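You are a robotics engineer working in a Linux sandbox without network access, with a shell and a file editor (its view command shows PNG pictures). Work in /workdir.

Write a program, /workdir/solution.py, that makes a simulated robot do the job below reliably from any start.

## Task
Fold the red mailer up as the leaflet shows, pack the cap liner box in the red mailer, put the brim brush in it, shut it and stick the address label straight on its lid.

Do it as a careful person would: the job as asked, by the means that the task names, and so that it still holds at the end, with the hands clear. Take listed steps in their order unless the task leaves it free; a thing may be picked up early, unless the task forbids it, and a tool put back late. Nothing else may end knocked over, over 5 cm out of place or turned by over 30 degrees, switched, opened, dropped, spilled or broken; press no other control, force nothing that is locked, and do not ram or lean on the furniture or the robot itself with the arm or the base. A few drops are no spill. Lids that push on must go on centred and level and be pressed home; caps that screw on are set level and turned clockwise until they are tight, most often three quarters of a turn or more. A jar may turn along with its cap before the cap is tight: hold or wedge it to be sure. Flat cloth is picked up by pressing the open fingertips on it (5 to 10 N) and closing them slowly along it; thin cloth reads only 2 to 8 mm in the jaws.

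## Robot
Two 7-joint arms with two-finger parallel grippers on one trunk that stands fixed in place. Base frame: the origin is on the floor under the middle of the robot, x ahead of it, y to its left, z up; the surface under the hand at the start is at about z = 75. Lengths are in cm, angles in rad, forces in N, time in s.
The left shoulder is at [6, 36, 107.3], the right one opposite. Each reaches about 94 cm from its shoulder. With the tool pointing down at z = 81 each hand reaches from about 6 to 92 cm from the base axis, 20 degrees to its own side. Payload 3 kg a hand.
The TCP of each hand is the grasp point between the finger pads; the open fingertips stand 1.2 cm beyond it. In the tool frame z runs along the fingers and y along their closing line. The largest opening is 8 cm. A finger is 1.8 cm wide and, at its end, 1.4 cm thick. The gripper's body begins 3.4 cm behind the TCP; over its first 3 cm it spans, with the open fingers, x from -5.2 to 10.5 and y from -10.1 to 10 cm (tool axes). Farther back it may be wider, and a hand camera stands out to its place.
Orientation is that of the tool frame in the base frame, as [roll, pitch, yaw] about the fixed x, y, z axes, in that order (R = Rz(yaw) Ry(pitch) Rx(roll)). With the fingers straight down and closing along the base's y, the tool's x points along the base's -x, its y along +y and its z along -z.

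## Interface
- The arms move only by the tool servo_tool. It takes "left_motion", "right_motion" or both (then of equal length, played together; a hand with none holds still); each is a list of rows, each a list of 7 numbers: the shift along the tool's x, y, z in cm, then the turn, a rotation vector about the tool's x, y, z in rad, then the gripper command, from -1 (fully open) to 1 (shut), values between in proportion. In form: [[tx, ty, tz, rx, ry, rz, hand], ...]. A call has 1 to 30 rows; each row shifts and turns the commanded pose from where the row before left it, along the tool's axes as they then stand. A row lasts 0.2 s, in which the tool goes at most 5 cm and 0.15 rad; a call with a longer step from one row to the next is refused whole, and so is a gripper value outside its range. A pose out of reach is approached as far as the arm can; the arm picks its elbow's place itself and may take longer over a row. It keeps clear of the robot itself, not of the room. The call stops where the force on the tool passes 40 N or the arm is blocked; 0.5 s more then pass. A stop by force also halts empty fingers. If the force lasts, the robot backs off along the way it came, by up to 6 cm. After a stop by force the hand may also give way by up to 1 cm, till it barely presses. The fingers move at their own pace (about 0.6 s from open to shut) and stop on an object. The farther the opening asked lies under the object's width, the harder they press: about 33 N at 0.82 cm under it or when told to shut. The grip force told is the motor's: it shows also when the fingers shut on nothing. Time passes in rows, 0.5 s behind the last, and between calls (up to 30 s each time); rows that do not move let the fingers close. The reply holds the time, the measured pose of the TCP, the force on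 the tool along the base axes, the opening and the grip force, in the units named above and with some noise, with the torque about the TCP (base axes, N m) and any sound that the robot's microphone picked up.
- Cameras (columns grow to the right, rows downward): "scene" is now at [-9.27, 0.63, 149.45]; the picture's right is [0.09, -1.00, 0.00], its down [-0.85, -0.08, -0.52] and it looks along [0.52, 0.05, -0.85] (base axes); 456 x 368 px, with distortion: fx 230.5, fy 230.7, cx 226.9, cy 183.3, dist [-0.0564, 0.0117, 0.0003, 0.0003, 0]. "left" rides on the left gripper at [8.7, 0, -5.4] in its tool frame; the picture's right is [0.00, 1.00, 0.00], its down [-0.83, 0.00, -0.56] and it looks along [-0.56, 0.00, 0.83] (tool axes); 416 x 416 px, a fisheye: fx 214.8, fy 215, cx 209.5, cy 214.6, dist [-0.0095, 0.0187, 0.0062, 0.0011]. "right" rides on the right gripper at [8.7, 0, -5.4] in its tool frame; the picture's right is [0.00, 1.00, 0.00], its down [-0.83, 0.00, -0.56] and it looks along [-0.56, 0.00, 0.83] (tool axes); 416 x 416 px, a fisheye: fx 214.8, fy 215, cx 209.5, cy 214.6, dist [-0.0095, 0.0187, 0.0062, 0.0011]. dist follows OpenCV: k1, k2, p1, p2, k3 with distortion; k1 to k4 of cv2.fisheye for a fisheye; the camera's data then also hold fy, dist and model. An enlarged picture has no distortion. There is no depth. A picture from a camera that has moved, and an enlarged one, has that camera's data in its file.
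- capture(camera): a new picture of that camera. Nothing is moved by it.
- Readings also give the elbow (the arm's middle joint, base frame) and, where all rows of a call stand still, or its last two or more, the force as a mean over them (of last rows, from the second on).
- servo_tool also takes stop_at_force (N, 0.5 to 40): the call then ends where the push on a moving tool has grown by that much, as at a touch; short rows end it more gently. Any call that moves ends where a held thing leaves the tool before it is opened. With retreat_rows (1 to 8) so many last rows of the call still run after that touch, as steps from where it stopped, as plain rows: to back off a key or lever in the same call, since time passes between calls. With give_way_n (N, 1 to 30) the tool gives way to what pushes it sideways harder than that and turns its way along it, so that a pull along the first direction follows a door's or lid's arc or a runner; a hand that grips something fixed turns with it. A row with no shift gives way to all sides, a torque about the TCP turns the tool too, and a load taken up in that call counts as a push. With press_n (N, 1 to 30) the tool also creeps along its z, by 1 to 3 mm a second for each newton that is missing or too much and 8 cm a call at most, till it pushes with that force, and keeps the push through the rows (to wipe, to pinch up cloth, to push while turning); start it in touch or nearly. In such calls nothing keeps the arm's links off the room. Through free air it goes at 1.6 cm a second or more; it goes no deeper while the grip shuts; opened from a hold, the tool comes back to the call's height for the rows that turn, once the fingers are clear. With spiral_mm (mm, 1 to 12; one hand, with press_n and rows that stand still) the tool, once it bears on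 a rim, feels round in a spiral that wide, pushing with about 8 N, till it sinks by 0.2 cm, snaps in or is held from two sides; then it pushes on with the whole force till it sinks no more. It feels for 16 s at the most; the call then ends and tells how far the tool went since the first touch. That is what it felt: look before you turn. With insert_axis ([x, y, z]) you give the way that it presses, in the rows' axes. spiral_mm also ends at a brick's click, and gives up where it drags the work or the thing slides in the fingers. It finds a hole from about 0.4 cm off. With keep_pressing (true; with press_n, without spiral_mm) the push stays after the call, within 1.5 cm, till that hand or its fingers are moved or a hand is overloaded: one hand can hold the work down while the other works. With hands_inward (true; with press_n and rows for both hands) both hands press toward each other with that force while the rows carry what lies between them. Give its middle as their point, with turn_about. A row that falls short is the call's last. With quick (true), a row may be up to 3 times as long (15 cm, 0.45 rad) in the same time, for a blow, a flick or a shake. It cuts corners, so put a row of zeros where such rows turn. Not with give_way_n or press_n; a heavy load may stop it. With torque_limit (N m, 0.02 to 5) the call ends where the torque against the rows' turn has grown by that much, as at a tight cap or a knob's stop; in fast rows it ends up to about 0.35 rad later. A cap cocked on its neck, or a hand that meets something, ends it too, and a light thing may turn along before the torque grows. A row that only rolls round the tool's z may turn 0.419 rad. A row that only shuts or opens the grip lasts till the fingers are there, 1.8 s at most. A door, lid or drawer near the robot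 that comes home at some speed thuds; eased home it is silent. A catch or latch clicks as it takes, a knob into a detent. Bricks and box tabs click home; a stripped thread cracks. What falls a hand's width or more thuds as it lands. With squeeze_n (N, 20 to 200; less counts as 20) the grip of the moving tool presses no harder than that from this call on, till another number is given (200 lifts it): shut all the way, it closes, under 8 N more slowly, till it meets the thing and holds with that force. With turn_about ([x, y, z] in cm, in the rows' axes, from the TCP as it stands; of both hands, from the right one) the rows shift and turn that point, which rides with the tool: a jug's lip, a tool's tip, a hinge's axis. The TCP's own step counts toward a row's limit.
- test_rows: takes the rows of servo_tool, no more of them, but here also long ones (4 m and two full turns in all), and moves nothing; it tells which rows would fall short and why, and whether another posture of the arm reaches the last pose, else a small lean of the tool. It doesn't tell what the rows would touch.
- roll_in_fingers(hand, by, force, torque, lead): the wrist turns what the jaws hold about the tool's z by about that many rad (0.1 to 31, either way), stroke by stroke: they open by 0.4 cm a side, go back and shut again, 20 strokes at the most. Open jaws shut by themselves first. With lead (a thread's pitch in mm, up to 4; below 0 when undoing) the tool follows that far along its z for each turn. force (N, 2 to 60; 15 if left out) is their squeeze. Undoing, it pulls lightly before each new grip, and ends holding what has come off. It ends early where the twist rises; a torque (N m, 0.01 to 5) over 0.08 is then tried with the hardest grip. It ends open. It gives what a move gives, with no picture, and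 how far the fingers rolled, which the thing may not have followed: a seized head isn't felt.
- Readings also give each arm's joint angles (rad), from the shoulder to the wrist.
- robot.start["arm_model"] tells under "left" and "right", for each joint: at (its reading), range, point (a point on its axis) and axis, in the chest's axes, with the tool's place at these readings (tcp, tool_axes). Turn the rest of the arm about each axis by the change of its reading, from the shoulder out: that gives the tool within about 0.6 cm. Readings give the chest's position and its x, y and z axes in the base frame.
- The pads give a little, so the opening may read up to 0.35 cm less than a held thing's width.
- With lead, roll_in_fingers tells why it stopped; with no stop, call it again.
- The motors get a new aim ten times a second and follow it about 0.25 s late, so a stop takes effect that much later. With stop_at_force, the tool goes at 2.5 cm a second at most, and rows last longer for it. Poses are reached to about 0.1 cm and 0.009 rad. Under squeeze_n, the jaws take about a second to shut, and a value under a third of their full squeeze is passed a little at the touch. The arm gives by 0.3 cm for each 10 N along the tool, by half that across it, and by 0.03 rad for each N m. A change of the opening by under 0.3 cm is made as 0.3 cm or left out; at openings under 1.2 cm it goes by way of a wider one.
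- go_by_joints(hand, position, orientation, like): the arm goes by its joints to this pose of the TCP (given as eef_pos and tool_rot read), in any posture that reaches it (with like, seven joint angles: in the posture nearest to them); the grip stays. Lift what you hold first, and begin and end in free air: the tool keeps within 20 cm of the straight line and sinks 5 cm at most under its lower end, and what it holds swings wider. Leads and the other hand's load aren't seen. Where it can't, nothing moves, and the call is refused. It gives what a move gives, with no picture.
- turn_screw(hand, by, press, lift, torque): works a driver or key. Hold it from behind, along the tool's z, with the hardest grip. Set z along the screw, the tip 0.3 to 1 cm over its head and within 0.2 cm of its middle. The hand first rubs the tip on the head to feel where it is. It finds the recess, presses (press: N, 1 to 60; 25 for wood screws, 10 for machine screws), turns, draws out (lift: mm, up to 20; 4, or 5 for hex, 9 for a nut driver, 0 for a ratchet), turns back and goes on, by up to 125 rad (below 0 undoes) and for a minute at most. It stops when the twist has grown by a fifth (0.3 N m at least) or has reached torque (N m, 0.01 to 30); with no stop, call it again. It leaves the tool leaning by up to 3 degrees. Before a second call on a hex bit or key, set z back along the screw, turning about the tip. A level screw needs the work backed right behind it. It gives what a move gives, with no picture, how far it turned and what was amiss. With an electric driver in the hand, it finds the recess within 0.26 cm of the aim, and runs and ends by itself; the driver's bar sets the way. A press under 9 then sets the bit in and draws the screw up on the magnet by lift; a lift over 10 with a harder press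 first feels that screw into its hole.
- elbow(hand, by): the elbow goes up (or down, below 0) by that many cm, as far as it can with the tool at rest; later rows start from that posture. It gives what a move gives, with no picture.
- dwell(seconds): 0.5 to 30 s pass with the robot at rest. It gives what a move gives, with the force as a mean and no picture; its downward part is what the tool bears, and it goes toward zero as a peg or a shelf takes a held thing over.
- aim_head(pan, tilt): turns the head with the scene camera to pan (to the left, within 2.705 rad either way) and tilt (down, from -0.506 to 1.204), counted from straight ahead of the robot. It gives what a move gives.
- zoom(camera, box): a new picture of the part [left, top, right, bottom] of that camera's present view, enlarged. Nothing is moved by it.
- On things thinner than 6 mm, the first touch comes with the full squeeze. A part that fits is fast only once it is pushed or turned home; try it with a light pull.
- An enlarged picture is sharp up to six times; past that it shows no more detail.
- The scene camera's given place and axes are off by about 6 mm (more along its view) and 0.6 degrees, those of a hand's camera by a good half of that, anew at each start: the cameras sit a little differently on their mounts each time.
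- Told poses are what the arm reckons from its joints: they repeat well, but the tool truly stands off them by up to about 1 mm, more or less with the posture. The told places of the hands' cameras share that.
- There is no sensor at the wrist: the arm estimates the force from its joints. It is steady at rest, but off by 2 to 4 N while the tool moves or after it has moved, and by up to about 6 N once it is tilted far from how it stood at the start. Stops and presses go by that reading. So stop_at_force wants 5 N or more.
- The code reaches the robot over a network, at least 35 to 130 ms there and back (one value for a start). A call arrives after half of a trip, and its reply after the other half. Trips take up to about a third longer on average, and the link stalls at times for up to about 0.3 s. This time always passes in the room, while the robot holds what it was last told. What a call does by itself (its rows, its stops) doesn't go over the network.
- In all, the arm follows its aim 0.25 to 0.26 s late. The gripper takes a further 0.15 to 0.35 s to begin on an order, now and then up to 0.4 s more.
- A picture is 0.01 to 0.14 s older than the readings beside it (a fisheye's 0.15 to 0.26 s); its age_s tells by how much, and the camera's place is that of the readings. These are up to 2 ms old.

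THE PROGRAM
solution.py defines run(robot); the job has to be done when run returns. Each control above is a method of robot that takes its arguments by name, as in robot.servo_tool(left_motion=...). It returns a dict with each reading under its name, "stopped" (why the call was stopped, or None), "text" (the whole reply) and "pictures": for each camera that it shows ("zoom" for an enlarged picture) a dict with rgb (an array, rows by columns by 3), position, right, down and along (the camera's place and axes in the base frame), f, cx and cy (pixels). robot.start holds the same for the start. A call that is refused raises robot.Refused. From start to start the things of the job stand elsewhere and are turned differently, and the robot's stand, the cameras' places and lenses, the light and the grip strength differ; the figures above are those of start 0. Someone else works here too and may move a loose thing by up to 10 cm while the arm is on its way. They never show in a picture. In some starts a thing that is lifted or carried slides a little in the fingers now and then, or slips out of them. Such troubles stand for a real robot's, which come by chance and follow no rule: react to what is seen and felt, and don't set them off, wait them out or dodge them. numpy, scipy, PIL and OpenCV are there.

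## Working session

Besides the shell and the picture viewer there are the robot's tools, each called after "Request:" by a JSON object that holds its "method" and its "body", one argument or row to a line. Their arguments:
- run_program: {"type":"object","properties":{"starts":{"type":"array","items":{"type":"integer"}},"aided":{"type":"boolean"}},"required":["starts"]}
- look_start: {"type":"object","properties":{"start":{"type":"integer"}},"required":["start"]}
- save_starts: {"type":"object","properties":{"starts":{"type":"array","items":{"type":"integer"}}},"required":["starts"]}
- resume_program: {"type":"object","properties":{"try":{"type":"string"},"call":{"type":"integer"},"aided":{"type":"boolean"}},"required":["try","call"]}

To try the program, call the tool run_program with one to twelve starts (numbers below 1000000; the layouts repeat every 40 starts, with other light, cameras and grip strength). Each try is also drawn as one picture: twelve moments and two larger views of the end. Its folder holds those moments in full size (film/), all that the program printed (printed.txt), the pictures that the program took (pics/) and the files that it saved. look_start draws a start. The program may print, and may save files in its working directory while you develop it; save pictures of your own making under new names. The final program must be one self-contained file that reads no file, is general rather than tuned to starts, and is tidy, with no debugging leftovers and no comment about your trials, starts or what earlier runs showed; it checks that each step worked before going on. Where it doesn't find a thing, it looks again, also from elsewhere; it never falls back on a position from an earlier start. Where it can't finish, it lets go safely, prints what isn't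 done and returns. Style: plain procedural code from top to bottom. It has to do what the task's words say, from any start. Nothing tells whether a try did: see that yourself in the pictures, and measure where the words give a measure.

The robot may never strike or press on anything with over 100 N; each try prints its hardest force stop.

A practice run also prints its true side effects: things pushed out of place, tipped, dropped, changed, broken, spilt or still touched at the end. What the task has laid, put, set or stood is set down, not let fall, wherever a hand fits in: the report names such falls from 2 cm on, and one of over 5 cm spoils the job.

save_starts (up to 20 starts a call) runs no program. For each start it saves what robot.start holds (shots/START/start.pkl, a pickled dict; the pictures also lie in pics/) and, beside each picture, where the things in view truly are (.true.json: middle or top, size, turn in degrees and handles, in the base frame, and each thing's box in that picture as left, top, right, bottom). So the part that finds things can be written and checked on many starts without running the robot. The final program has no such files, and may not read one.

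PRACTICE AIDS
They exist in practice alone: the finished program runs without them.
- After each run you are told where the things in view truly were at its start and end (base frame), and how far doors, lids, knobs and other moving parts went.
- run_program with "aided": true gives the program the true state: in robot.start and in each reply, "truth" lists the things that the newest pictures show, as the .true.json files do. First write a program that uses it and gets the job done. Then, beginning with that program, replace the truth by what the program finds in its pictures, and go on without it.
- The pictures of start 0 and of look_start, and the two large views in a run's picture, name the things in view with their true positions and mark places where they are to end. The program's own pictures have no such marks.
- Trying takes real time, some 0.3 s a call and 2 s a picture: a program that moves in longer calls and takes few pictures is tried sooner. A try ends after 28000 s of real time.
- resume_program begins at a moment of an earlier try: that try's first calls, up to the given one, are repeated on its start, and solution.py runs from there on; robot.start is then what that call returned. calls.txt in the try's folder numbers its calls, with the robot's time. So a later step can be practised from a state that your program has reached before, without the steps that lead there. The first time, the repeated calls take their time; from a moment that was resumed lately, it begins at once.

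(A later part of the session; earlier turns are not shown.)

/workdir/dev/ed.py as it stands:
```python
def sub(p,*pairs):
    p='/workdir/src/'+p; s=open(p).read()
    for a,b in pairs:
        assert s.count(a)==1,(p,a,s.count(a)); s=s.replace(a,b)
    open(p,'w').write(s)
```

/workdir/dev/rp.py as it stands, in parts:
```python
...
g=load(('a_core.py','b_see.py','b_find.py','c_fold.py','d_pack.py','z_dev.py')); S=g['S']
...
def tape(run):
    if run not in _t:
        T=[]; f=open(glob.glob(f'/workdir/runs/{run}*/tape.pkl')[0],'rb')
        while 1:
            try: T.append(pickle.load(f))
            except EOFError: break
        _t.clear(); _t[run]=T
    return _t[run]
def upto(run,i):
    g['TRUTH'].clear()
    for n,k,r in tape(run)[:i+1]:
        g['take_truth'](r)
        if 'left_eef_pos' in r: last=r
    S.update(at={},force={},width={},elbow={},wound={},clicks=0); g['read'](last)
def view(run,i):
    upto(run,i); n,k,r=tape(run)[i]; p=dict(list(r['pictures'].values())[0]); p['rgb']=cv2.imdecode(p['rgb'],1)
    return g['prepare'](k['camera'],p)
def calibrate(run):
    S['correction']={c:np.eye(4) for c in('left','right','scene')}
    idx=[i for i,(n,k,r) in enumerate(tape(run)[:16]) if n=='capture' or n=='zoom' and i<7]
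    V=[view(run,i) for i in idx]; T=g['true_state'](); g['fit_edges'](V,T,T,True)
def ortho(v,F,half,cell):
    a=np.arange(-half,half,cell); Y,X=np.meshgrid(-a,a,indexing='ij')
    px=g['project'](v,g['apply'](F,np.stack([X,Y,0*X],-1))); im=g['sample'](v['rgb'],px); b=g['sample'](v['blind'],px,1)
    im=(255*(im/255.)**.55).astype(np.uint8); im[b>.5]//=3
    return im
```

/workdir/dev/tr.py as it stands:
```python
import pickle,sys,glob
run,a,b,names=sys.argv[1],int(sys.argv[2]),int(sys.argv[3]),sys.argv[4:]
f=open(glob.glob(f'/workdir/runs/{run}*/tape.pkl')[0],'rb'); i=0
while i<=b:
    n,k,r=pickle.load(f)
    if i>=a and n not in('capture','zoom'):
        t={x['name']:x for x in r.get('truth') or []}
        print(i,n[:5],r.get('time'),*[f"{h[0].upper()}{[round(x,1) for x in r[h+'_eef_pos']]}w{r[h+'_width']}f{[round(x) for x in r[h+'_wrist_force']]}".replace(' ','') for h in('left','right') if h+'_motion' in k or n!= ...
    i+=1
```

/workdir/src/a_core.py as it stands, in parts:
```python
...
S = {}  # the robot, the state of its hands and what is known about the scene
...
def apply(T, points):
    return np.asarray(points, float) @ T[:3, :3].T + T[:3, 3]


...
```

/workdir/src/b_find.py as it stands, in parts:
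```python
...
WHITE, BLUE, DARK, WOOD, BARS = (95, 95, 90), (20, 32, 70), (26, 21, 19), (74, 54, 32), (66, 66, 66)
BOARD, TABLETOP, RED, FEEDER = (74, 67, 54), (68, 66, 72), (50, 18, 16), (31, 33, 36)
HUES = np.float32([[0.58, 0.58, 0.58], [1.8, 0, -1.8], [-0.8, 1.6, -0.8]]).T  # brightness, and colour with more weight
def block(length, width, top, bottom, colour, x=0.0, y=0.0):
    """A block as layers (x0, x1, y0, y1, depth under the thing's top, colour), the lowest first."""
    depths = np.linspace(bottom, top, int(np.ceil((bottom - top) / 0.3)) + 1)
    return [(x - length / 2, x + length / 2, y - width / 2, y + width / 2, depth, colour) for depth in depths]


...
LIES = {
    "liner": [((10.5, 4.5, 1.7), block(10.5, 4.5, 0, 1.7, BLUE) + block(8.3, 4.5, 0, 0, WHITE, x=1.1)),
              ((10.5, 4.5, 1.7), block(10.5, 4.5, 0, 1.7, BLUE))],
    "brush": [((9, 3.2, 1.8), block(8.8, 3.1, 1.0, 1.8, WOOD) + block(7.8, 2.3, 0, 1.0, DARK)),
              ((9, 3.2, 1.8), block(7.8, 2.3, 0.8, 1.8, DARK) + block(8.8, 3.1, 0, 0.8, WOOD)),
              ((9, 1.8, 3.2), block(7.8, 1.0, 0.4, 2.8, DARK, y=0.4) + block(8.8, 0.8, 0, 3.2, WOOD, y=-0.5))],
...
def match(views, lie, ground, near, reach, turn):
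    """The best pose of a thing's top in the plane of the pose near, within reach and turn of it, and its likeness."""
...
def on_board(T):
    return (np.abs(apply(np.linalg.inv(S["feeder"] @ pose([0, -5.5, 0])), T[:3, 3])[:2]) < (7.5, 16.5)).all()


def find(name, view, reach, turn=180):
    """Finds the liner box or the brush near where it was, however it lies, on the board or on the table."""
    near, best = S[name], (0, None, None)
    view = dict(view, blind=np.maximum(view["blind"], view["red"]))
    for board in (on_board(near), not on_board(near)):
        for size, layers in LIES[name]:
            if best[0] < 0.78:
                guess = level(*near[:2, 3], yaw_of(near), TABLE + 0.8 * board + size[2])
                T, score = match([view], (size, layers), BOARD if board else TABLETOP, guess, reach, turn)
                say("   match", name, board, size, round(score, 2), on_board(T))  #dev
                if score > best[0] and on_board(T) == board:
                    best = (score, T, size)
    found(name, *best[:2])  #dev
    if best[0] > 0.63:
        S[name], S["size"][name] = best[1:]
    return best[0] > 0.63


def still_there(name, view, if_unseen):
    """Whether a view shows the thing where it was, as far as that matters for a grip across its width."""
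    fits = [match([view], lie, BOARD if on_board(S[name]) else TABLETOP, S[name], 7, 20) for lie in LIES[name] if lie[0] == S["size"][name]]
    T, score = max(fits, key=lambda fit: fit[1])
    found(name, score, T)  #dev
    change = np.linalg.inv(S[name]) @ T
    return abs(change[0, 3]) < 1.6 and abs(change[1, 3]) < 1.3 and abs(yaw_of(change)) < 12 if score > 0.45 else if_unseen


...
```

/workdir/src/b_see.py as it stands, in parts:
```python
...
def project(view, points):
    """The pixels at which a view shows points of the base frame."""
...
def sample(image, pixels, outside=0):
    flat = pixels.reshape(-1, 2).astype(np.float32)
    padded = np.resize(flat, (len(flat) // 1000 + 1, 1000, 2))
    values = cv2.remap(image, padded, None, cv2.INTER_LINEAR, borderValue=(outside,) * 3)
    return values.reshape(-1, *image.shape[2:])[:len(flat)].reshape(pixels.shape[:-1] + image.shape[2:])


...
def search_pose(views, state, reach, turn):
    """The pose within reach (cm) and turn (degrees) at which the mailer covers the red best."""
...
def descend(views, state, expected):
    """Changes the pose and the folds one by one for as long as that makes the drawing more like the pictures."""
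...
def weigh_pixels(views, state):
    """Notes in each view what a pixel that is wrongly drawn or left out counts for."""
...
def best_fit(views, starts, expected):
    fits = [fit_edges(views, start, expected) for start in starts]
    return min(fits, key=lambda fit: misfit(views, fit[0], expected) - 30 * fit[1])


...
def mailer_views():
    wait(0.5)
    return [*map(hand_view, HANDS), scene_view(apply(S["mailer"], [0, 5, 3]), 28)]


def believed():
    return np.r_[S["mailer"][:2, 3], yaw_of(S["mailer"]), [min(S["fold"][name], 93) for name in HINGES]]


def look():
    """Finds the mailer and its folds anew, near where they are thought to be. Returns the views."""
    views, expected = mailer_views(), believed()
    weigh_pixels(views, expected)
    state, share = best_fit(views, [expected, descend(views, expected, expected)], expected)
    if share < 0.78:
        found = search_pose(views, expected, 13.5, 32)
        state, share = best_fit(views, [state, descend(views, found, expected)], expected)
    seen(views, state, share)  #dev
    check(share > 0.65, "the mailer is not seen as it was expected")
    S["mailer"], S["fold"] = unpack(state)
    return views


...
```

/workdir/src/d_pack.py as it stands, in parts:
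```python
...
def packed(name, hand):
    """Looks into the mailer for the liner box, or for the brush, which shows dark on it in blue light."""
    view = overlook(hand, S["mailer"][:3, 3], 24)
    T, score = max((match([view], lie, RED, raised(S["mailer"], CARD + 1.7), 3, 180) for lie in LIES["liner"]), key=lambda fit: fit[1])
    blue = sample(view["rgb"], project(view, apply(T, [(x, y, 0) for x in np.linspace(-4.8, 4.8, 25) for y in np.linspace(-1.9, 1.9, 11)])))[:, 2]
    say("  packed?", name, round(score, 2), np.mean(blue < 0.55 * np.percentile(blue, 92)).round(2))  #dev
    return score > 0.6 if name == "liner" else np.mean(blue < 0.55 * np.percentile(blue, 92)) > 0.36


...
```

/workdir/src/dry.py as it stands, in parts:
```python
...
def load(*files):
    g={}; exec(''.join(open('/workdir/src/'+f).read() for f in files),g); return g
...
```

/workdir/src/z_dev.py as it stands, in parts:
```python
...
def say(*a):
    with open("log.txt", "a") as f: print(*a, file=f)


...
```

View /tmp/v.png

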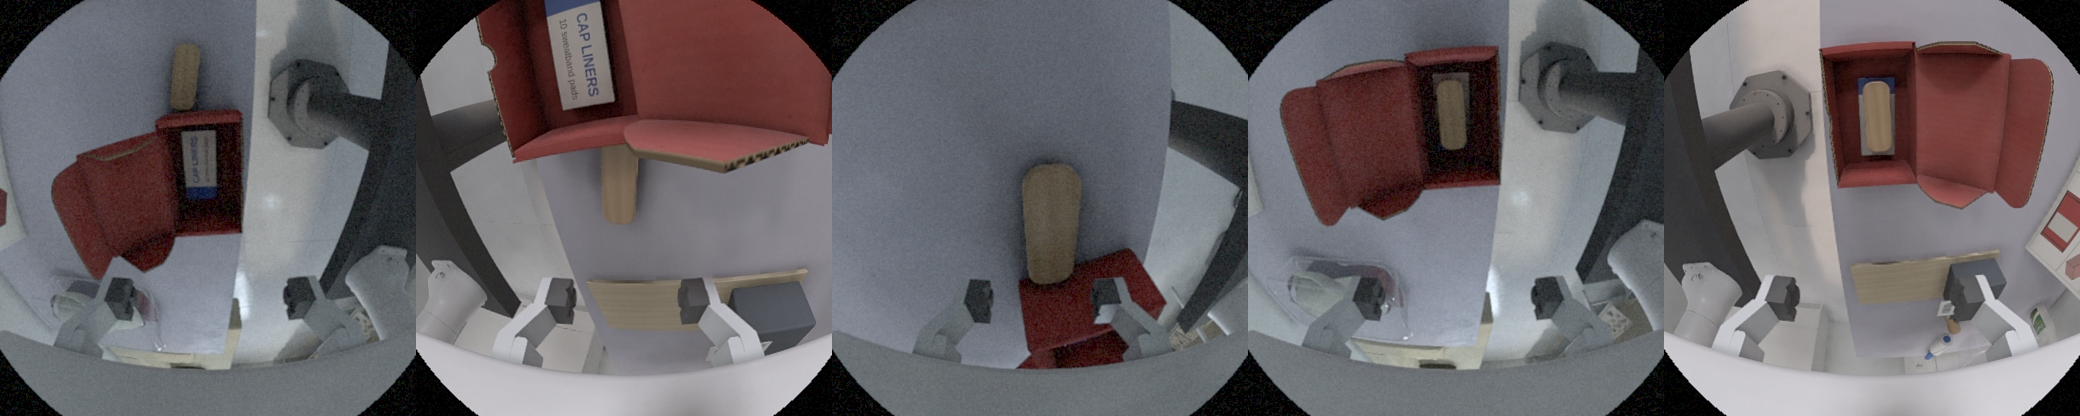

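```bash
cd /workdir; mkdir -p dev/bak14; cp src/*.py dev/bak14/; cat src/dry.py; cat dev/vt.py; cat dev/ed.py
```

```text
"""kinematic dry run over layouts: reach, arm-arm distance, clearance from the things"""
import sys; sys.path.insert(0,'/workdir/dev')
import geo, pickle, numpy as np
from survey import things
from laytab import LAY
def load(*files):
    g={}; exec(''.join(open('/workdir/src/'+f).read() for f in files),g); return g
class Dry:
    def __init__(s,n,g):
        s.g=g; s.start=pickle.load(open(f'/workdir/shots/{n}/start.pkl','rb')); s.H=g['HANDS']
        s.q={h:np.array(s.start[h+'_joint angles']) for h in s.H}; s.T={h:geo.fk(h,s.q[h])[0] for h in s.H}; s.w={h:8 for h in s.H}; s.t=0; s.rep={}; s.start=s.reply(); s.skip=False
    def reply(s):
        r={'stopped':None,'time':round(s.t,1),'text':'click'}
        for h in s.H:
            r[h+'_eef_pos']=s.T[h][:3,3].tolist(); r[h+'_tool_rot']=geo.Rot.from_matrix(s.T[h][:3,:3]).as_euler('xyz').tolist(); r[h+'_width']=max(s.w[h],0.3); r[h+'_elbow']=[0,0,0]; r[h+'_joint angles']=s.q[h]
            r[h+'_wrist_force']=[0,0,20 if s.T[h][2,3]<82.4 and abs(s.T[h][2,2])<0.3 else 0]
        return r
    def put(s,kind,val,what):
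        f=sys._getframe(); 
        while f.f_code.co_name in ('put','servo_tool','move','go','jaws','travel','park','lift_off','let_go','carry','hold_down','<lambda>'): 
            last=f; f=f.f_back
        k=(f.f_code.co_name+'.'+last.f_code.co_name,kind)
        if k not in s.rep or val<s.rep[k][0]: s.rep[k]=(round(val,1),what,f.f_lineno)
    def servo_tool(s,left_motion=None,right_motion=None,**kw):
        M={'left':left_motion,'right':right_motion}; n=len(left_motion or right_motion); S=s.g['S']
        for i in range(n):
            for h,m in M.items():
                if m:
                    r=m[i]; assert np.linalg.norm(r[:3])<=5 and np.linalg.norm(r[3:6])<=0.15
                    s.T[h]=s.T[h]@geo.pose(r[:3],geo.Rot.from_rotvec(r[3:6]).as_matrix()); s.w[h]=(1-r[6])*4
                    q0=s.q[h]; s.q[h],e=geo.ik_up(h,s.T[h],s.q[h],25); e=e[0]+20*e[1]
                    if e>0.15: s.put('MISS'+h[0].upper(),-e,'q'+''.join(str(j+1) for j,(q,(a,b)) in enumerate(zip(s.q[h],geo.AM[h]['range'])) if min(q-a,b-q)<0.02))
                    if e>0.15:
                        q,e2=geo.ik(h,s.T[h],None); s.q[h]=q if e2[0]<0.1 else q0
                    elif s.q[h][3]>2.95: s.put('tight'+h[0].upper(),-s.q[h][3]*10,'')
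                    elif s.q[h][3]<0.75: s.put('far'+h[0].upper(),s.q[h][3],'')
            s.t+=0.2
            if i%2 and i<n-1: continue
            sp={h:geo.spheres(h,s.q[h],s.w[h]) for h in s.H}
            d=geo.apart(sp['left'],sp['right'])
            if d[0]<(2.5 if d[1]>3 else 0.5): s.put('near',d[0],d[1:])
            for h in s.H:
                if not M[h]: continue
                for name,(F,size) in s.obs.items():
                    if name in ('liner','brush') and (s.g['gap'](S[name],F)[0]>3 or S['load'] or sys._getframe(3).f_code.co_name=='pick'): continue
                    b=sp[h] if name not in ('table','label','board') else sp[h][sp[h][:,4]>0]
                    o=np.abs((b[:,:3]-F[:3,3])@F[:3,:3])-np.array(size)/2; dd=np.linalg.norm(o.clip(0),axis=1)-b[:,3]; k=dd.argmin()
                    if dd[k]<0.6 and not(name in('liner','brush') and dd[k]>-0.8 and s.w[h]<4.6): s.put(h[0].upper()+':'+name,dd[k],int(b[k,4]))
        s.t+=0.6
        return s.reply()
    Refused=type('R',(Exception,),{})
    def go_by_joints(s,hand,position,orientation,like):
        s.T[hand]=geo.pose(position,geo.Rot.from_euler('xyz',orientation).as_matrix()); s.q[hand]=geo.ik(hand,s.T[hand],like)[0]; return s.reply()
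    def dwell(s,seconds): s.t+=seconds; return s.reply()
def setup(n,patch=None):
    g=load('a_core.py','b_see.py','b_find.py','c_fold.py','d_pack.py'); S=g['S']; D=Dry(n,g); T=things(n); level=g['level']; pose=g['pose']
    for k in ('fmt','log','say','heard','look','hand_view','scene_view','setback','mailer_views'): g[k]=lambda *a,**k:[None]
    g['find']=g['still_there']=lambda *a,**k:True; g['packed']=lambda name,hand: bool(g['overlook'](hand,S['mailer'][:3,3],24))
    lab=[True,True,False]; g['find_label']=lambda *a:lab.pop(0)
    g['bear_down']=lambda h,T,f: g['go'](h,T)
    ck=g['check']; g['check']=lambda c,t: ck(c or 'fingers' in t or 'slipped' in t,t)
    def survey():
        m=T['red mailer']; S['mailer']=level(*m['centre'][:2],m['yaw']); r=LAY[n]; S['edge']=E=55 if n==21 else r[2]; B=level(r[3],r[4],r[5])
        c=g['apply'](B,[[i*7.5,j*16.5,0] for i in (-1,1) for j in (-1,1)])[:,:2]; c=c[np.argsort(-c[:,1])[:2]]; c=c[np.argsort(c[:,0])]
        S['board']=bl=float(max(np.interp([E+1,E+19],c[:,0],c[:,1])))
        for k,name in (('liner','cap liner box'),('brush','brim brush'),('feeder','address label')): t=T[name]; S[k]=level(*t['centre'][:2],t['yaw'],np.mean(t['foot_top_z']) if k=='feeder' else t['foot_top_z'][1])
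        S['fold']=dict.fromkeys(g['HINGES'],0); S['size']={k:g['LIES'][k][0][0] for k in ('liner','brush')}
        D.obs={'table':(pose([E+50,0,74]),(100,300,2)),'board':(B@pose([0,0,.4]),(15,33,.8)),'feeder':(S['feeder']@pose([0,4,-3.75]),(12,11.8,7.5)),'label':(S['feeder'],(6,8.5,.1)),
          'liner':(S['liner']@pose([0,0,-.85]),(10.5,4.5,1.7)),'brush':(S['brush']@pose([0,0,-.9]),(9,3.2,1.8)),'cap':(pose([E+39,bl+63,80.4]),(40,24,10.8)),'leaflet':(pose([E+44,bl+15,75],g['spin']([0,1,0],30))@pose([5,0,15]),(10,44,34))}
    g['survey']=survey
    if patch: patch(g)
    return g,D
def one(n,patch=None):
    g,D=setup(n,patch)
    import os
    st=os.environ.get('ONLY','f,e,w,p,s,l').split(',')
    S=g['S']; S.update(robot=D,at={},force={},width={},elbow={},wound={},clicks=0,load=None,tipped=False,attempt=0); g['read'](D.start); S.update(aim=dict(S['at']),opening=dict(S['width'])); g['survey']()
    if st[0]!='f':
        S['mailer']=g['spot']('crease' if st[0]=='e' else 'erect'); S['fold'].update(front=85,back=85)
        g['move']({h:[g['parked'](h)] for h in g['HANDS']}); D.rep={}
    if st[0] in 'psl' : S['fold'].update(lid=-55,tuck=52,back=90)
    try:
        for x in st:
            if x=='f':
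                for k in range(3): g['view_from_around'](k)
                g['seek']=(lambda f:f)(g['seek']); g['overlook']('right',S['feeder'][:3,3],24)
                g['crease_walls']()
            if x=='e': g['prepare_right'](); g['erect_left'](); g['erect_right']()
            if x=='w': g['fold_left_wing'](); g['bend_lid_back']()
            if x=='p':
                D.obs['lid']=(S['mailer']@g['pose']([0,10.5,11.5]),(14.7,5.2,11.6)); D.obs['box']=(S['mailer']@g['pose']([0,0,2.2]),(16.6,9.8,.1))
                g['pack']('liner'); g['pack']('brush'); del D.obs['lid'],D.obs['box']
            if x=='s': g['shut_lid']()
            if x=='l': g['take_label'](); g['lay_label'](); g['press_label']()
    except g['Setback'] as e: D.rep['end','setback']=(0,str(e),0)
    return f"{n} E{g['S']['edge']:.0f} bl{g['S']['board']:.0f} t{D.t:.0f}: "+' | '.join(f"{k[0]} {k[1]} {v[0]} {v[1]}" for k,v in D.rep.items())
if __name__=='__main__':
    from multiprocessing import Pool
    import collections
    d=collections.defaultdict(list)
    for l in Pool(2).imap(one,[int(a) for a in sys.argv[1:]] or range(40)):
        n=l.split()[0]
        for it in l.split(': ',1)[1].strip().split(' | '):
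            p=it.split(' ',3)
            if len(p)>=3: d[p[0].split('.')[0],p[1]].append((float(p[2]),n,p[3] if len(p)>3 else ''))
    for k,v in d.items():
        v.sort(); seen=[]; v=[x for x in v if x[1] not in seen and not seen.append(x[1])]
        print(*k,len(v),' '.join(f"{n}:{x}{w if i==0 else ''}" for i,(x,n,w) in enumerate(v[:7])))
"""offline bench for the vision"""
import pickle,glob,sys,numpy as np,cv2,os
sys.path.insert(0,'/workdir/dev')
def load(files=('a_core.py','b_see.py','b_find.py','z_dev.py')):
    g={}; exec(''.join(open('/workdir/src/'+f).read() for f in files if os.path.exists('/workdir/src/'+f)),g)
    g['say']=lambda *a:None
    g['S']['tipped']=False; g['S']['correction']={c:np.eye(4) for c in('left','right','scene')}
    return g
_el={}
def elbows(run):
    if run not in _el:
        d={}
        with open(f'/workdir/runs/{run}/tape.pkl','rb') as f:
            while 1:
                try: n,k,r=pickle.load(f)
                except EOFError: break
                if 'left_elbow' in r: d[r['time']]={h:np.array(r[h+'_elbow']) for h in('left','right')}
        _el[run]=d
    return _el[run]
def look(g,run,i):
    L=pickle.load(open(f'/workdir/runs/{run}/look{i:02d}.pkl','rb')); S=g['S']
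    if 'elbow' not in L:
        try: L['elbow']=elbows(run)[L['time']]
        except Exception:
            import geo; L['elbow']={h:geo.fk(h,np.array(L['q'][h]))[1][3] for h in('left','right')}
    S.update(at=L['at'],width=L['width'],elbow=L['elbow']); g['TRUTH'].clear(); g['TRUTH'].update(L['truth'])
    return L,[g['prepare'](c,p) for c,p in L['views'].items()]
def count(run): return len(glob.glob(f'/workdir/runs/{run}/look*.pkl'))
def draw(g,v,mailer,fold,size=420):
    im=(255*(v['rgb']/255.)**.7).astype(np.uint8); im[v['blind']>0]//=2; im[v['blind']>0,2]+=50
    k=size/im.shape[0]; im=cv2.resize(im,None,fx=k,fy=k,interpolation=cv2.INTER_CUBIC)
    for n,P,s in g['faces'](v,g['panel_frames'](mailer,fold)):
        cv2.polylines(im,[np.int32(16*((g['project'](v,P).clip(-900,900)+.5)*k-.5))],True,(0,255,0),1,cv2.LINE_AA,4)
    w=im.shape[1]; return im[:,(w-size)//2:(w-size)//2+size]
def sub(p,*pairs):
    p='/workdir/src/'+p; s=open(p).read()
    for a,b in pairs:
        assert s.count(a)==1,(p,a,s.count(a)); s=s.replace(a,b)
    open(p,'w').write(s)
```

```bash
cd /workdir/dev; cat > /tmp/b.py <<'E'
import sys; sys.path.insert(0,'/workdir/dev')
from rp import *
import re
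S['tipped']=False
rows=[];ims=[]
def colours(run,i):
    v=view(run,i); M=g['true_mailer']()
    T,score=max((g['match']([v],lie,g['RED'],g['raised'](M,2.0),3,180) for lie in g['LIES']['liner']),key=lambda f:f[1])
    c=g['sample'](v['rgb'],g['project'](v,g['apply'](T,[(x,y,0) for x in np.linspace(-4.8,4.8,25) for y in np.linspace(-1.9,1.9,11)])))
    return score,c,ortho(v,T,7,0.1)
out=[]
for d in sorted(glob.glob('/workdir/runs/09[04]_*')):
    run=d.split('/')[-1]; calibrate(run); T=tape(run)
    for i,(n,k,r) in enumerate(T):
        if n=='capture' and i>290 and T[i-1][0]=='dwell' and (i+1>=len(T) or T[i+1][0] not in('capture','zoom')):
            upto(run,i); M=g['true_mailer'](); h=k['camera']
            if abs(S['at'][h][2,3]-100.2)<0.5 and np.linalg.norm(S['at'][h][:2,3]-M[:2,3])<7.5:
                b=g['apply'](np.linalg.inv(M),g['true_thing']('brush')[:3,3]); inside=abs(b[0])<6 and abs(b[1])<4
                s,c,im=colours(run,i); out.append((run,i,inside,s,c,im))
pickle.dump(out,open('/tmp/packed.pkl','wb')); print(len(out))
E
python /tmp/b.py
```

```text
52
```

```bash
cd /workdir; python - <<'E'
import pickle,numpy as np,cv2
out=pickle.load(open('/tmp/packed.pkl','rb')); ims=[]
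for run,i,inside,s,c,im in out:
    b=c[:,2]; r=c[:,0]
    dark=b<0.55*np.percentile(b,92)
    ratio=b/r
    wood=ratio<0.72*np.percentile(ratio,75)
    print(run,i,int(inside),round(s,2),'dark',dark.mean().round(2),'wood',wood.mean().round(2),'either',(dark|wood).mean().round(2),np.percentile(ratio,[10,30,50,75,90]).round(2))
    if '48' in run and run.startswith('094') : ims.append(cv2.resize(im,None,fx=2,fy=2))
cv2.imwrite('/tmp/v.png',np.hstack(ims)[...,::-1])
E
```

```text
090_start41 323 0 0.84 dark 0.16 wood 0.0 either 0.16 [0.78 0.79 0.8  0.96 2.66]
090_start41 358 1 0.7 dark 0.67 wood 0.48 either 0.71 [0.44 0.48 0.52 0.71 1.81]
090_start44 335 0 0.84 dark 0.14 wood 0.0 either 0.14 [0.81 0.81 0.82 0.98 2.76]
090_start44 369 1 0.69 dark 0.72 wood 0.34 either 0.72 [0.5  0.54 0.57 0.75 0.8 ]
090_start48 375 0 0.81 dark 0.13 wood 0.01 either 0.14 [0.91 0.94 0.98 1.2  4.8 ]
090_start48 409 1 0.67 dark 0.71 wood 0.27 either 0.71 [0.55 0.65 0.73 0.88 0.98]
090_start49 335 0 0.87 dark 0.11 wood 0.0 either 0.11 [0.88 0.89 0.9  1.11 2.85]
090_start49 370 1 0.75 dark 0.67 wood 0.13 either 0.67 [0.56 0.62 0.67 0.79 0.87]
090_start52 352 0 0.84 dark 0.15 wood 0.0 either 0.15 [0.89 0.91 0.93 1.16 4.17]
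090_start52 386 1 0.71 dark 0.69 wood 0.34 either 0.72 [0.5  0.57 0.64 0.82 0.88]
090_start54 337 0 0.87 dark 0.15 wood 0.0 either 0.15 [0.86 0.87 0.88 1.11 2.91]
090_start54 372 1 0.77 dark 0.65 wood 0.19 either 0.67 [0.55 0.58 0.62 0.79 1.8 ]
090_start56 316 0 0.86 dark 0.13 wood 0.0 either 0.13 [0.86 0.87 0.88 1.06 2.8 ]
090_start56 368 1 0.73 dark 0.64 wood 0.38 either 0.71 [0.43 0.52 0.61 0.77 1.63]
090_start57 334 0 0.86 dark 0.15 wood 0.0 either 0.15 [0.86 0.87 0.88 1.07 2.93]
090_start57 368 1 0.72 dark 0.76 wood 0.33 either 0.76 [0.39 0.48 0.55 0.68 2.06]
090_start59 317 0 0.87 dark 0.16 wood 0.0 either 0.16 [0.98 0.99 1.   1.24 2.93]
090_start59 352 1 0.76 dark 0.66 wood 0.41 either 0.71 [0.52 0.6  0.66 0.88 3.56]
090_start60 391 0 0.79 dark 0.19 wood 0.02 either 0.21 [0.76 0.81 0.84 1.   3.71]
090_start60 426 1 0.62 dark 0.73 wood 0.36 either 0.74 [0.34 0.47 0.56 0.7  0.78]
090_start62 352 0 0.84 dark 0.16 wood 0.0 either 0.16 [0.75 0.76 0.77 0.92 2.34]
090_start62 386 1 0.69 dark 0.72 wood 0.54 either 0.76 [0.42 0.47 0.51 0.73 2.13]
094_start43 349 0 0.83 dark 0.15 wood 0.0 either 0.15 [1.21 1.23 1.25 1.55 5.18]
094_start43 383 1 0.71 dark 0.7 wood 0.03 either 0.72 [0.87 0.93 0.97 1.17 1.27]
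094_start48 329 0 0.82 dark 0.12 wood 0.01 either 0.13 [0.93 0.96 0.99 1.22 5.1 ]
094_start48 374 0 0.89 dark 0.02 wood 0.0 either 0.02 [0.83 0.86 0.87 1.05 2.67]
094_start48 378 0 0.77 dark 0.18 wood 0.0 either 0.18 [0.91 0.93 0.97 1.21 4.59]
094_start48 405 0 0.89 dark 0.04 wood 0.0 either 0.04 [0.84 0.86 0.87 1.05 2.75]
094_start48 436 0 0.89 dark 0.04 wood 0.0 either 0.04 [0.84 0.86 0.87 1.04 2.79]
094_start48 466 1 0.65 dark 0.18 wood 0.01 either 0.18 [0.53 0.56 0.58 0.61 0.72]
094_start48 488 1 0.82 dark 0.04 wood 0.0 either 0.04 [0.51 0.52 0.53 0.65 0.86]
094_start48 492 1 0.65 dark 0.16 wood 0.01 either 0.16 [0.53 0.55 0.58 0.62 0.79]
094_start52 422 0 0.83 dark 0.19 wood 0.0 either 0.19 [0.88 0.91 0.92 1.17 4.01]
094_start52 456 1 0.68 dark 0.68 wood 0.35 either 0.7 [0.47 0.59 0.66 0.84 0.89]
094_start61 317 0 0.84 dark 0.16 wood 0.0 either 0.16 [0.87 0.88 0.89 1.06 3.07]
094_start61 351 1 0.68 dark 0.71 wood 0.39 either 0.76 [0.4  0.5  0.6  0.76 1.48]
094_start63 359 0 0.86 dark 0.16 wood 0.0 either 0.16 [0.89 0.9  0.91 1.1  2.77]
094_start63 428 1 0.73 dark 0.74 wood 0.44 either 0.77 [0.57 0.61 0.65 0.88 2.37]
094_start64 360 0 0.86 dark 0.16 wood 0.0 either 0.16 [0.95 0.97 0.99 1.21 3.77]
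094_start64 394 1 0.79 dark 0.67 wood 0.09 either 0.68 [0.63 0.69 0.75 0.87 2.68]
094_start65 359 0 0.8 dark 0.16 wood 0.01 either 0.17 [0.74 0.79 0.84 0.97 4.09]
094_start65 394 1 0.74 dark 0.66 wood 0.19 either 0.69 [0.42 0.53 0.57 0.65 0.72]
094_start66 318 0 0.85 dark 0.13 wood 0.0 either 0.13 [0.81 0.83 0.85 1.05 2.92]
094_start66 353 1 0.72 dark 0.68 wood 0.35 either 0.7 [0.49 0.55 0.61 0.78 0.86]
094_start71 334 0 0.86 dark 0.16 wood 0.0 either 0.16 [0.75 0.77 0.78 0.91 2.39]
094_start71 368 1 0.74 dark 0.67 wood 0.41 either 0.7 [0.44 0.49 0.52 0.71 0.78]
094_start74 318 0 0.86 dark 0.16 wood 0.0 either 0.16 [0.71 0.72 0.73 0.88 2.41]
094_start74 366 1 0.76 dark 0.69 wood 0.49 either 0.77 [0.41 0.46 0.5  0.7  1.98]
094_start77 360 0 0.86 dark 0.16 wood 0.0 either 0.16 [0.85 0.86 0.88 1.07 3.27]
094_start77 407 1 0.79 dark 0.65 wood 0.41 either 0.69 [0.5  0.55 0.61 0.81 2.83]
094_start78 371 0 0.87 dark 0.14 wood 0.0 either 0.14 [0.88 0.89 0.9  1.09 2.5 ]
094_start78 405 1 0.78 dark 0.54 wood 0.32 either 0.57 [0.46 0.54 0.61 0.76 2.69]
```

View /tmp/v.png

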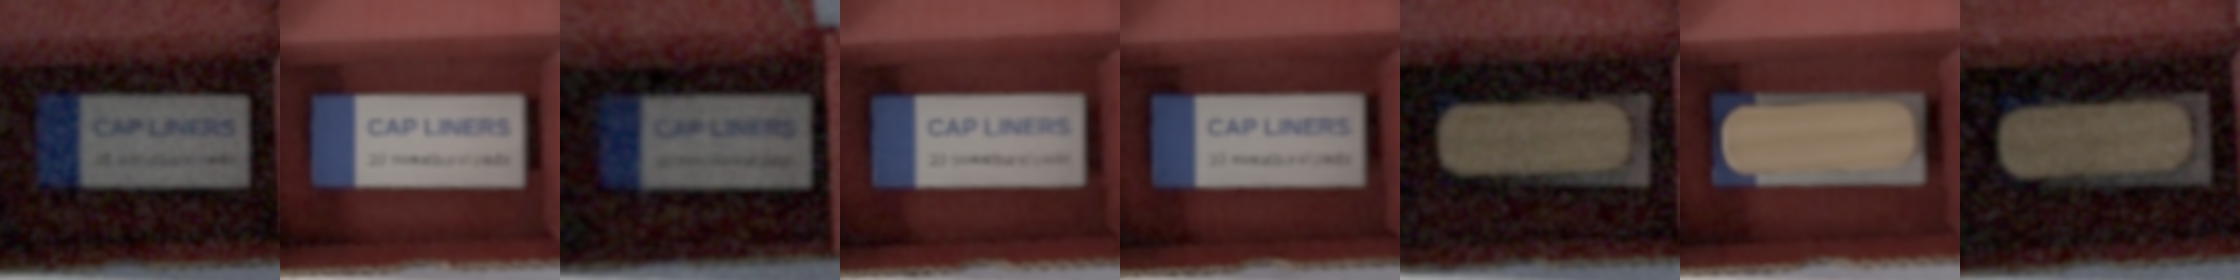

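```bash
cd /workdir/dev; cat > /tmp/b.py <<'E'
import sys; sys.path.insert(0,'/workdir/dev')
from rp import *
out=pickle.load(open('/tmp/packed.pkl','rb')); A={0:[],1:[]}
for run,i,inside,s,c,im in out:
    v=view(run,i); m=(v['red']+v['blind'])==0; px=v['rgb'][m]
    grey=np.median(px[:,2]/(px[:,0]+1e-3))
    A[int(inside)].append(round(float(np.median(c[:,2]/c[:,0])/grey),2))
print(A)
run='094_start48'; calibrate(run)
for i in (378,383,409,414,440,445,448):
    v=view(run,i); B=g['true_thing']('brush'); 
    def col(pts): return np.median(g['sample'](v['rgb'],g['project'](v,g['apply'](B,pts))),0).round()
    print(i,v['camera'],g['TRUTH']['brim brush'].get('tilt'),B[2,3],col([(x,y,0) for x in(-3,-1,1,3) for y in(-.8,0,.8)]),col([(x,y,-1.8) for x in(-3,-1,1,3) for y in(-4,4)]))
    v2=dict(v,blind=np.maximum(v['blind'],v['red']))
    for vv in (v,v2):
        T,s=g['match']([vv],g['LIES']['brush'][1],g['TABLETOP'],B,7,20); print('   ',round(s,2),(np.linalg.inv(B)@T)[:2,3].round(2))
    ims=globals().setdefault('ims',[]); ims.append(cv2.resize(ortho(v,B,7,.1),None,fx=2,fy=2))
cv2.imwrite('/tmp/v.png',np.hstack(ims)[...,::-1])
E
python /tmp/b.py
```

```text
{0: [0.85, 0.82, 0.81, 0.79, 0.85, 0.83, 0.83, 0.83, 0.85, 0.81, 0.85, 0.85, 0.82, 0.88, 0.8, 0.87, 0.87, 0.84, 0.81, 0.85, 0.78, 0.77, 0.78, 0.84, 0.83, 0.83, 0.89], 1: [0.56, 0.57, 0.61, 0.59, 0.58, 0.58, 0.57, 0.53, 0.56, 0.54, 0.57, 0.66, 0.48, 0.54, 0.48, 0.6, 0.57, 0.61, 0.59, 0.52, 0.56, 0.56, 0.57, 0.58, 0.58]}
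378 right 180 76.8 [41. 35. 24.] [42. 45. 52.]
    0.46 [1.28 0.  ]
    0.63 [-0.28 -0.08]
383 left 180 76.8 [69. 54. 39.] [67. 58. 63.]
    0.43 [2.44 0.2 ]
    0.69 [-0.04  0.2 ]
409 right 180 76.8 [46. 40. 29.] [46. 51. 58.]
    0.44 [1.4  0.04]
    0.65 [-0.2  0. ]
414 right 180 76.8 [40. 34. 25.] [40. 45. 51.]
    0.37 [1.52 0.12]
    0.59 [-0.28  0.04]
440 right 180 76.8 [43. 36. 26.] [43. 48. 55.]
    0.44 [1.4 0. ]
    0.64 [-0.4  -0.04]
445 right 180 76.8 [33. 29. 20.] [36. 39. 46.]
    0.37 [1.72 0.  ]
    0.55 [-0.48 -0.04]
448 right 180 76.8 [40. 33. 25.] [44. 47. 54.]
    0.31 [1.88 0.  ]
    0.63 [-0.6  -0.08]
```

View /tmp/v.png

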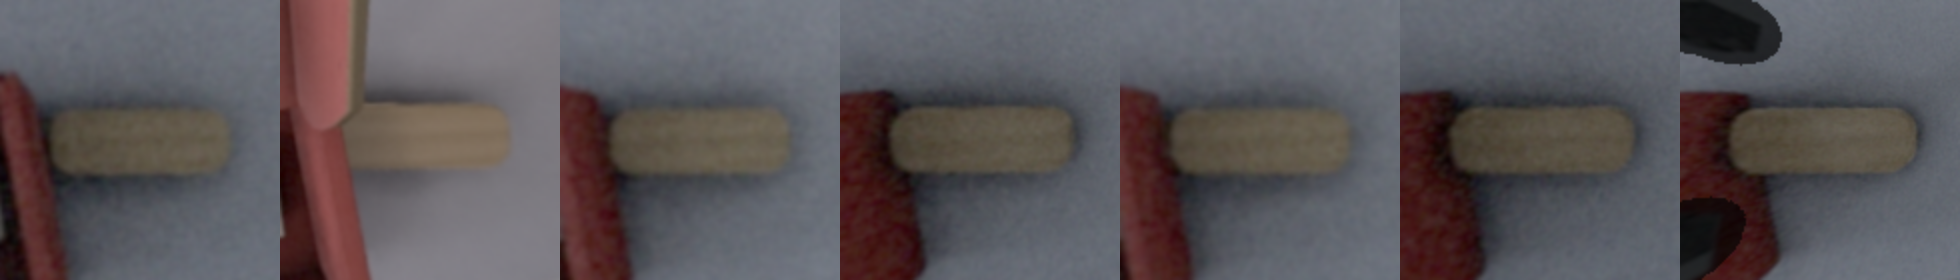

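```bash
cd /workdir/dev; cat > /tmp/b.py <<'E'
import sys; sys.path.insert(0,'/workdir/dev')
from rp import *
run='094_start48'; calibrate(run); block=g['block']; DARK=g['DARK']
W=(68,55,38); SH=(52,50,51)
L={'old':g['LIES']['brush'][1],
 'col':((9,3.2,1.8),block(7.8,2.3,0.8,1.8,DARK)+block(8.8,3.1,0,0.8,W)),
 'round':((9,3.2,1.8),block(7.8,2.3,0.8,1.8,DARK)+block(7.8,3.2,0,0.8,W)+block(8.9,2.2,0,0.8,W)),
 'shade':((9,3.2,1.8),block(10,4.4,1.8,1.8,SH)+block(7.8,2.3,0.8,1.8,DARK)+block(8.6,3.1,0,0.8,W)),
 'both':((9,3.2,1.8),block(10,4.4,1.8,1.8,SH)+block(7.8,2.3,0.8,1.8,DARK)+block(7.8,3.2,0,0.8,W)+block(8.9,2.2,0,0.8,W)),}
for i in (378,383,409,414,440,445,448,492,496,500):
    v=view(run,i); B=g['true_thing']('brush') if i<460 else B
    v2=dict(v,blind=np.maximum(v['blind'],v['red'])); s=str(i)
    for k,l in L.items():
        T,q=g['match']([v2],l,g['TABLETOP'],B,7 if i<460 else 20,20 if i<460 else 180); s+=f" {k} {q:.2f}{(np.linalg.inv(B)@T)[:2,3].round(1)}"
    print(s)
E
python /tmp/b.py; grep -l "slipped out" /workdir/runs/0[6-9]*/log.txt
```

```text
378 old 0.63[-0.3 -0.1] col 0.58[-0.3  0. ] round 0.57[-0.3  0. ] shade 0.66[-0.2  0. ] both 0.67[-0.2  0. ]
383 old 0.69[-0.   0.2] col 0.69[-0.   0.2] round 0.71[-0.   0.2] shade 0.78[0.2 0.2] both 0.79[-0.   0.2]
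409 old 0.65[-0.2  0. ] col 0.61[-0.2  0. ] round 0.61[-0.3  0. ] shade 0.67[-0.4  0. ] both 0.68[-0.4  0. ]
414 old 0.59[-0.3  0. ] col 0.54[-0.3 -0. ] round 0.53[-0.3  0.1] shade 0.56[-0.6 -0. ] both 0.56[-0.4 -0.1]
440 old 0.64[-0.4 -0. ] col 0.59[-0.4 -0. ] round 0.59[-0.4 -0. ] shade 0.65[-0.4 -0. ] both 0.66[-0.4 -0. ]
445 old 0.55[-0.5 -0. ] col 0.48[-0.6  0.1] round 0.46[-0.5 -0. ] shade 0.49[-0.9 -0.1] both 0.48[-0.7 -0.2]
448 old 0.63[-0.6 -0.1] col 0.57[-0.5 -0. ] round 0.56[-0.6 -0.2] shade 0.58[-0.6 -0.1] both 0.59[-0.6 -0.1]
492 old 0.18[-5.6 11.3] col 0.21[-5.5 11.1] round 0.21[-2.4 -2.5] shade 0.19[-2.5 -1.7] both 0.20[-6.  13.3]
496 old 0.24[-7.3 -6.5] col 0.20[-7.3 -6.5] round 0.21[-6.3 11.9] shade 0.22[-6.3 12.2] both 0.21[-6.2 12.2]
500 old 0.30[13.  15.5] col 0.31[13.  15.5] round 0.28[13.1 15.5] shade 0.26[13.3 11.7] both 0.26[13.2 12.3]
/workdir/runs/084_start53/log.txt
/workdir/runs/086_start75/log.txt
/workdir/runs/094_start48/log.txt
/workdir/runs/094_start52/log.txt
/workdir/runs/094_start63/log.txt
```

```bash
cd /workdir/dev; cat > /tmp/b.py <<'E'
import sys; sys.path.insert(0,'/workdir/dev')
from rp import *
run='094_start48'; calibrate(run); block=g['block']; DARK=g['DARK']
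W=g['WOOD']; SH=(52,50,51)
L={'old':g['LIES']['brush'][1],
 'shade':((9,3.2,1.8),block(10,4.4,1.8,1.8,SH)+block(7.8,2.3,0.8,1.8,DARK)+block(8.6,3.1,0,0.8,W)),
 'dshade':((9,3.2,1.8),block(10.5,4.8,1.8,1.8,(46,45,48))+block(7.8,2.3,0.8,1.8,DARK)+block(8.6,3.1,0,0.8,W)),
 'both':((9,3.2,1.8),block(10,4.4,1.8,1.8,SH)+block(7.8,2.3,0.8,1.8,DARK)+block(7.8,3.2,0,0.8,W)+block(8.9,2.2,0,0.8,W)),}
for i in (378,383,409,414,440,445,448,492):
  v=view(run,i); B=g['true_thing']('brush') if i<460 else B
  for d in (5,9):
    v2=dict(v,blind=np.maximum(v['blind'],cv2.dilate(v['red'],np.ones((d,d))))); s=f"{i} {d}"
    for k,l in L.items():
        T,q=g['match']([v2],l,g['TABLETOP'],B,7 if i<460 else 20,20 if i<460 else 180); s+=f" {k} {q:.2f}{(np.linalg.inv(B)@T)[:2,3].round(1)}"
    print(s)
E
python /tmp/b.py
```

```text
378 5 old 0.68[-0.1  0. ] shade 0.76[-0.1  0. ] dshade 0.77[-0.1 -0. ] both 0.76[-0.1  0. ]
378 9 old 0.70[-0.  0.] shade 0.78[-0.  0.] dshade 0.79[-0. -0.] both 0.78[-0.  0.]
383 5 old 0.70[-0.   0.2] shade 0.77[0.1 0.2] dshade 0.78[0.2 0.2] both 0.78[-0.   0.2]
383 9 old 0.70[0.2 0.2] shade 0.78[0.2 0.2] dshade 0.79[0.1 0.2] both 0.78[0.2 0.2]
409 5 old 0.70[-0.3  0. ] shade 0.76[-0.2 -0. ] dshade 0.77[-0.3 -0. ] both 0.77[-0.2  0. ]
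409 9 old 0.72[-0.3  0. ] shade 0.78[-0.3  0. ] dshade 0.79[-0.2 -0. ] both 0.79[-0.3  0. ]
414 5 old 0.67[-0.2  0. ] shade 0.72[-0.4 -0. ] dshade 0.73[-0.4 -0. ] both 0.72[-0.4 -0. ]
414 9 old 0.70[-0.2  0. ] shade 0.75[-0.3 -0. ] dshade 0.76[-0.3 -0.1] both 0.75[-0.3 -0. ]
440 5 old 0.70[-0.3 -0. ] shade 0.75[-0.3 -0. ] dshade 0.75[-0.3 -0. ] both 0.76[-0.3 -0. ]
440 9 old 0.71[-0.3 -0. ] shade 0.77[-0.1 -0. ] dshade 0.76[-0.2 -0. ] both 0.78[-0.2 -0. ]
445 5 old 0.65[-0.3 -0. ] shade 0.68[-0.5 -0.1] dshade 0.69[-0.5 -0.1] both 0.69[-0.4 -0.1]
445 9 old 0.70[-0.2 -0. ] shade 0.74[-0.4 -0.1] dshade 0.75[-0.4 -0.1] both 0.74[-0.2 -0.1]
448 5 old 0.72[-0.4  0. ] shade 0.74[-0.4 -0.1] dshade 0.74[-0.5 -0.1] both 0.75[-0.4 -0.1]
448 9 old 0.71[-0.2  0. ] shade 0.74[-0.2  0. ] dshade 0.74[-0.2  0. ] both 0.74[-0.2  0. ]
492 5 old 0.15[-10.8 -18.6] shade 0.11[ -2.  -20.1] dshade 0.21[  1.1 -18.4] both 0.12[ -2.1 -20.3]
492 9 old 0.15[-10.8 -18.5] shade 0.11[ -2.  -20.1] dshade 0.21[  1.1 -18.4] both 0.12[ -2.1 -20.3]
```

```bash
cd /workdir/dev; python - <<'E'
from ed import sub
sub('b_find.py',
('''BOARD, TABLETOP, RED, FEEDER = (74, 67, 54), (68, 66, 72), (50, 18, 16), (31, 33, 36)''',
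 '''BOARD, TABLETOP, RED, FEEDER, SHADOW = (74, 67, 54), (68, 66, 72), (50, 18, 16), (31, 33, 36), (48, 46, 48)'''),
('''((9, 3.2, 1.8), block(7.8, 2.3, 0.8, 1.8, DARK) + block(8.8, 3.1, 0, 0.8, WOOD)),''',
 '''((9, 3.2, 1.8), block(10.3, 4.6, 1.8, 1.8, SHADOW) + block(7.8, 2.3, 0.8, 1.8, DARK) + block(8.6, 3.1, 0, 0.8, WOOD)),'''),
('''def find(name, view, reach, turn=180):''','''def without_mailer(view):
    red = cv2.dilate(cv2.erode(view["red"], np.ones((3, 3))), np.ones((11, 11)))
    return dict(view, blind=np.maximum(view["blind"], red))


def find(name, view, reach, turn=180):'''),
('''    near, best = S[name], (0, None, None)
    view = dict(view, blind=np.maximum(view["blind"], view["red"]))
''','''    near, best, view = S[name], (0, None, None), without_mailer(view)
'''),
('''    fits = [match([view], lie, BOARD if on_board(S[name]) else TABLETOP, S[name], 7, 20) for lie in LIES[name] if lie[0] == S["size"][name]]
''','''    ground = BOARD if on_board(S[name]) else TABLETOP
    fits = [match([without_mailer(view)], lie, ground, S[name], 7, 20) for lie in LIES[name] if lie[0] == S["size"][name]]
'''))
sub('d_pack.py',
('''    """Looks into the mailer for the liner box, or for the brush, which shows dark on it in blue light."""''',
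 '''    """Looks into the mailer for the liner box, or for the brush, whose dark bristles or yellow back show on it."""'''),
('''    blue = sample(view["rgb"], project(view, apply(T, [(x, y, 0) for x in np.linspace(-4.8, 4.8, 25) for y in np.linspace(-1.9, 1.9, 11)])))[:, 2]
    say("  packed?", name, round(score, 2), np.mean(blue < 0.55 * np.percentile(blue, 92)).round(2))  #dev
    return score > 0.6 if name == "liner" else np.mean(blue < 0.55 * np.percentile(blue, 92)) > 0.36
''','''    spots = apply(T, [(x, y, 0) for x in np.linspace(-4.8, 4.8, 25) for y in np.linspace(-1.9, 1.9, 11)])
    top, around = sample(view["rgb"], project(view, spots)), view["rgb"][view["red"] + view["blind"] == 0]
    dark = np.mean(top[:, 2] < 0.55 * np.percentile(top[:, 2], 92))
    blueness = np.divide(*(np.median(colours[:, 2] / (colours[:, 0] + 1e-3)) for colours in (top, around)))
    say("  packed?", name, round(score, 2), dark.round(2), round(float(blueness), 2))  #dev
    return score > 0.6 if name == "liner" else dark > 0.36 or blueness < 0.67
'''))
sub('b_see.py',
('''def look():
    """Finds the mailer and its folds anew, near where they are thought to be. Returns the views."""
    views, expected = mailer_views(), believed()
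    weigh_pixels(views, expected)
    state, share = best_fit(views, [expected, descend(views, expected, expected)], expected)
    if share < 0.78:
        found = search_pose(views, expected, 13.5, 32)
        state, share = best_fit(views, [state, descend(views, found, expected)], expected)
''','''def look():
    """Finds the mailer and its folds anew, near where they are thought to be. Returns the views."""
    views, expected = mailer_views(), believed()
    weigh_pixels(views, expected)
    state, share = best_fit(views, [expected, descend(views, expected, expected)], expected)
    if share < 0.78:
        found = search_pose(views, expected, 13.5, 32)
        state, share = best_fit(views, [state, descend(views, found, expected)], expected)
'''))
E
grep -n "STOP 54" -B6 -A6 ../runs/094_start64/log.txt | cut -c1-200; python tr.py 094_start64 50 58 "red mailer"
```

```text
11-[lifted] #42 L[-6.1,4.6,0.5] f[-0,2,20] w7.96 R[5.5,-6.1,3.9] f[0,-4,2] w2.09 d[0.01,0.40]0.7 F=54 
12-[astride] #43 L[-6.1,4.6,0.5] f[-1,1,20] w7.96 R[5.5,-6.6,3.3] f[-3,-1,2] w1.27 d[0.01,0.40]0.7 F=52 
13-[pinch] #44 L[-6.1,4.6,0.5] f[-0,1,20] w7.96 R[5.5,-6.5,3.4] f[1,2,5] w0.29 d[0.01,0.40]0.7 F=59 
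14-[carried] #46 R[5.5,-6.5,3.5] f[0,1,5] w0.29 d[0.11,0.30]0.0 
15-[hold] #49 L[-10.7,16.4,0.6] f[-0,-5,16] w1.5 d[0.11,0.30]0.0 
16-[swung] #51 L[-10.8,16.7,0.7] f[-1,4,12] w1.46 R[5.5,-1.2,11.9] f[-1,1,1] w0.27 d[0.01,2.50]0.0 tilt52 F=26 B=49 lid=3 
17:  STOP 54 stopped in row 13 (right hand): the force on the tool passed its limit at 40 N (the readings are from after th
18-[carried] #57 R[5.5,-6.6,3.5] f[1,0,9] w0.29 d[0.07,0.19]0.0 F=62 B=39 
19-[hold] #64 R[17.5,0.1,0.6] f[-1,-7,20] w6.92 d[0.07,0.19]0.0 F=50 
20-  look #70 q0.97 e[-0.0,-0.0]0 
21-[B] #74 L[1.5,1.5,3.1] f[-6,10,27] w7.07 R[17.4,-0.1,0.6] f[-1,-5,19] w6.93 d[-0.06,-0.05]-0.3 B=147 lid=1 Lb=-19 Rb=-19 
22-[B] #75 L[1.5,1.2,2.6] f[-2,4,16] w7.07 R[17.4,-0.1,0.6] f[-1,-6,20] w6.93 d[-0.06,-0.05]-0.3 B=154 Lb=-46 Rb=-46 
23-  look #81 q0.97 e[0.0,-0.0]1 B=88 Lb=-22 Rb=-22 
50 servo 65.9 R[45.8,8.8,89.2]w0.27f[-2,0,4] [47.6,14.2,79.7]y-89.0t65
51 servo 67.1 R[42.5,8.8,88.1]w0.27f[1,1,1] [46.5,14.3,79.3]y-90.0t52
52 servo 68.5 L[60.4,25.4,79.1]w1.46f[0,1,-2] [46.5,14.3,79.3]y-90.0t51
53 servo 71.5 L[52.0,33.3,101.2]w1.46f[0,-1,-1] [46.6,14.3,79.3]y-90.0t51
54 servo 74.9 R[36.8,8.8,79.6]w0.27f[4,1,2] [44.2,14.2,75.2]y-90.0t0
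55 servo 75.6 R[36.8,8.8,79.6]w0.27f[1,0,7] [44.2,14.2,75.2]y-90.0t0
56 servo 79.2 R[36.9,8.9,79.5]w0.29f[2,-1,5] [44.2,14.3,75.2]y-90.0t0
57 servo 82.0 R[43.7,12.7,79.6]w0.29f[0,0,8] [48.7,20.3,75.2]y-70.0t0
58 servo 84.7 L[44.3,34.7,82.9]w0.0f[0,1,0] [48.7,20.3,75.2]y-70.0t0
```

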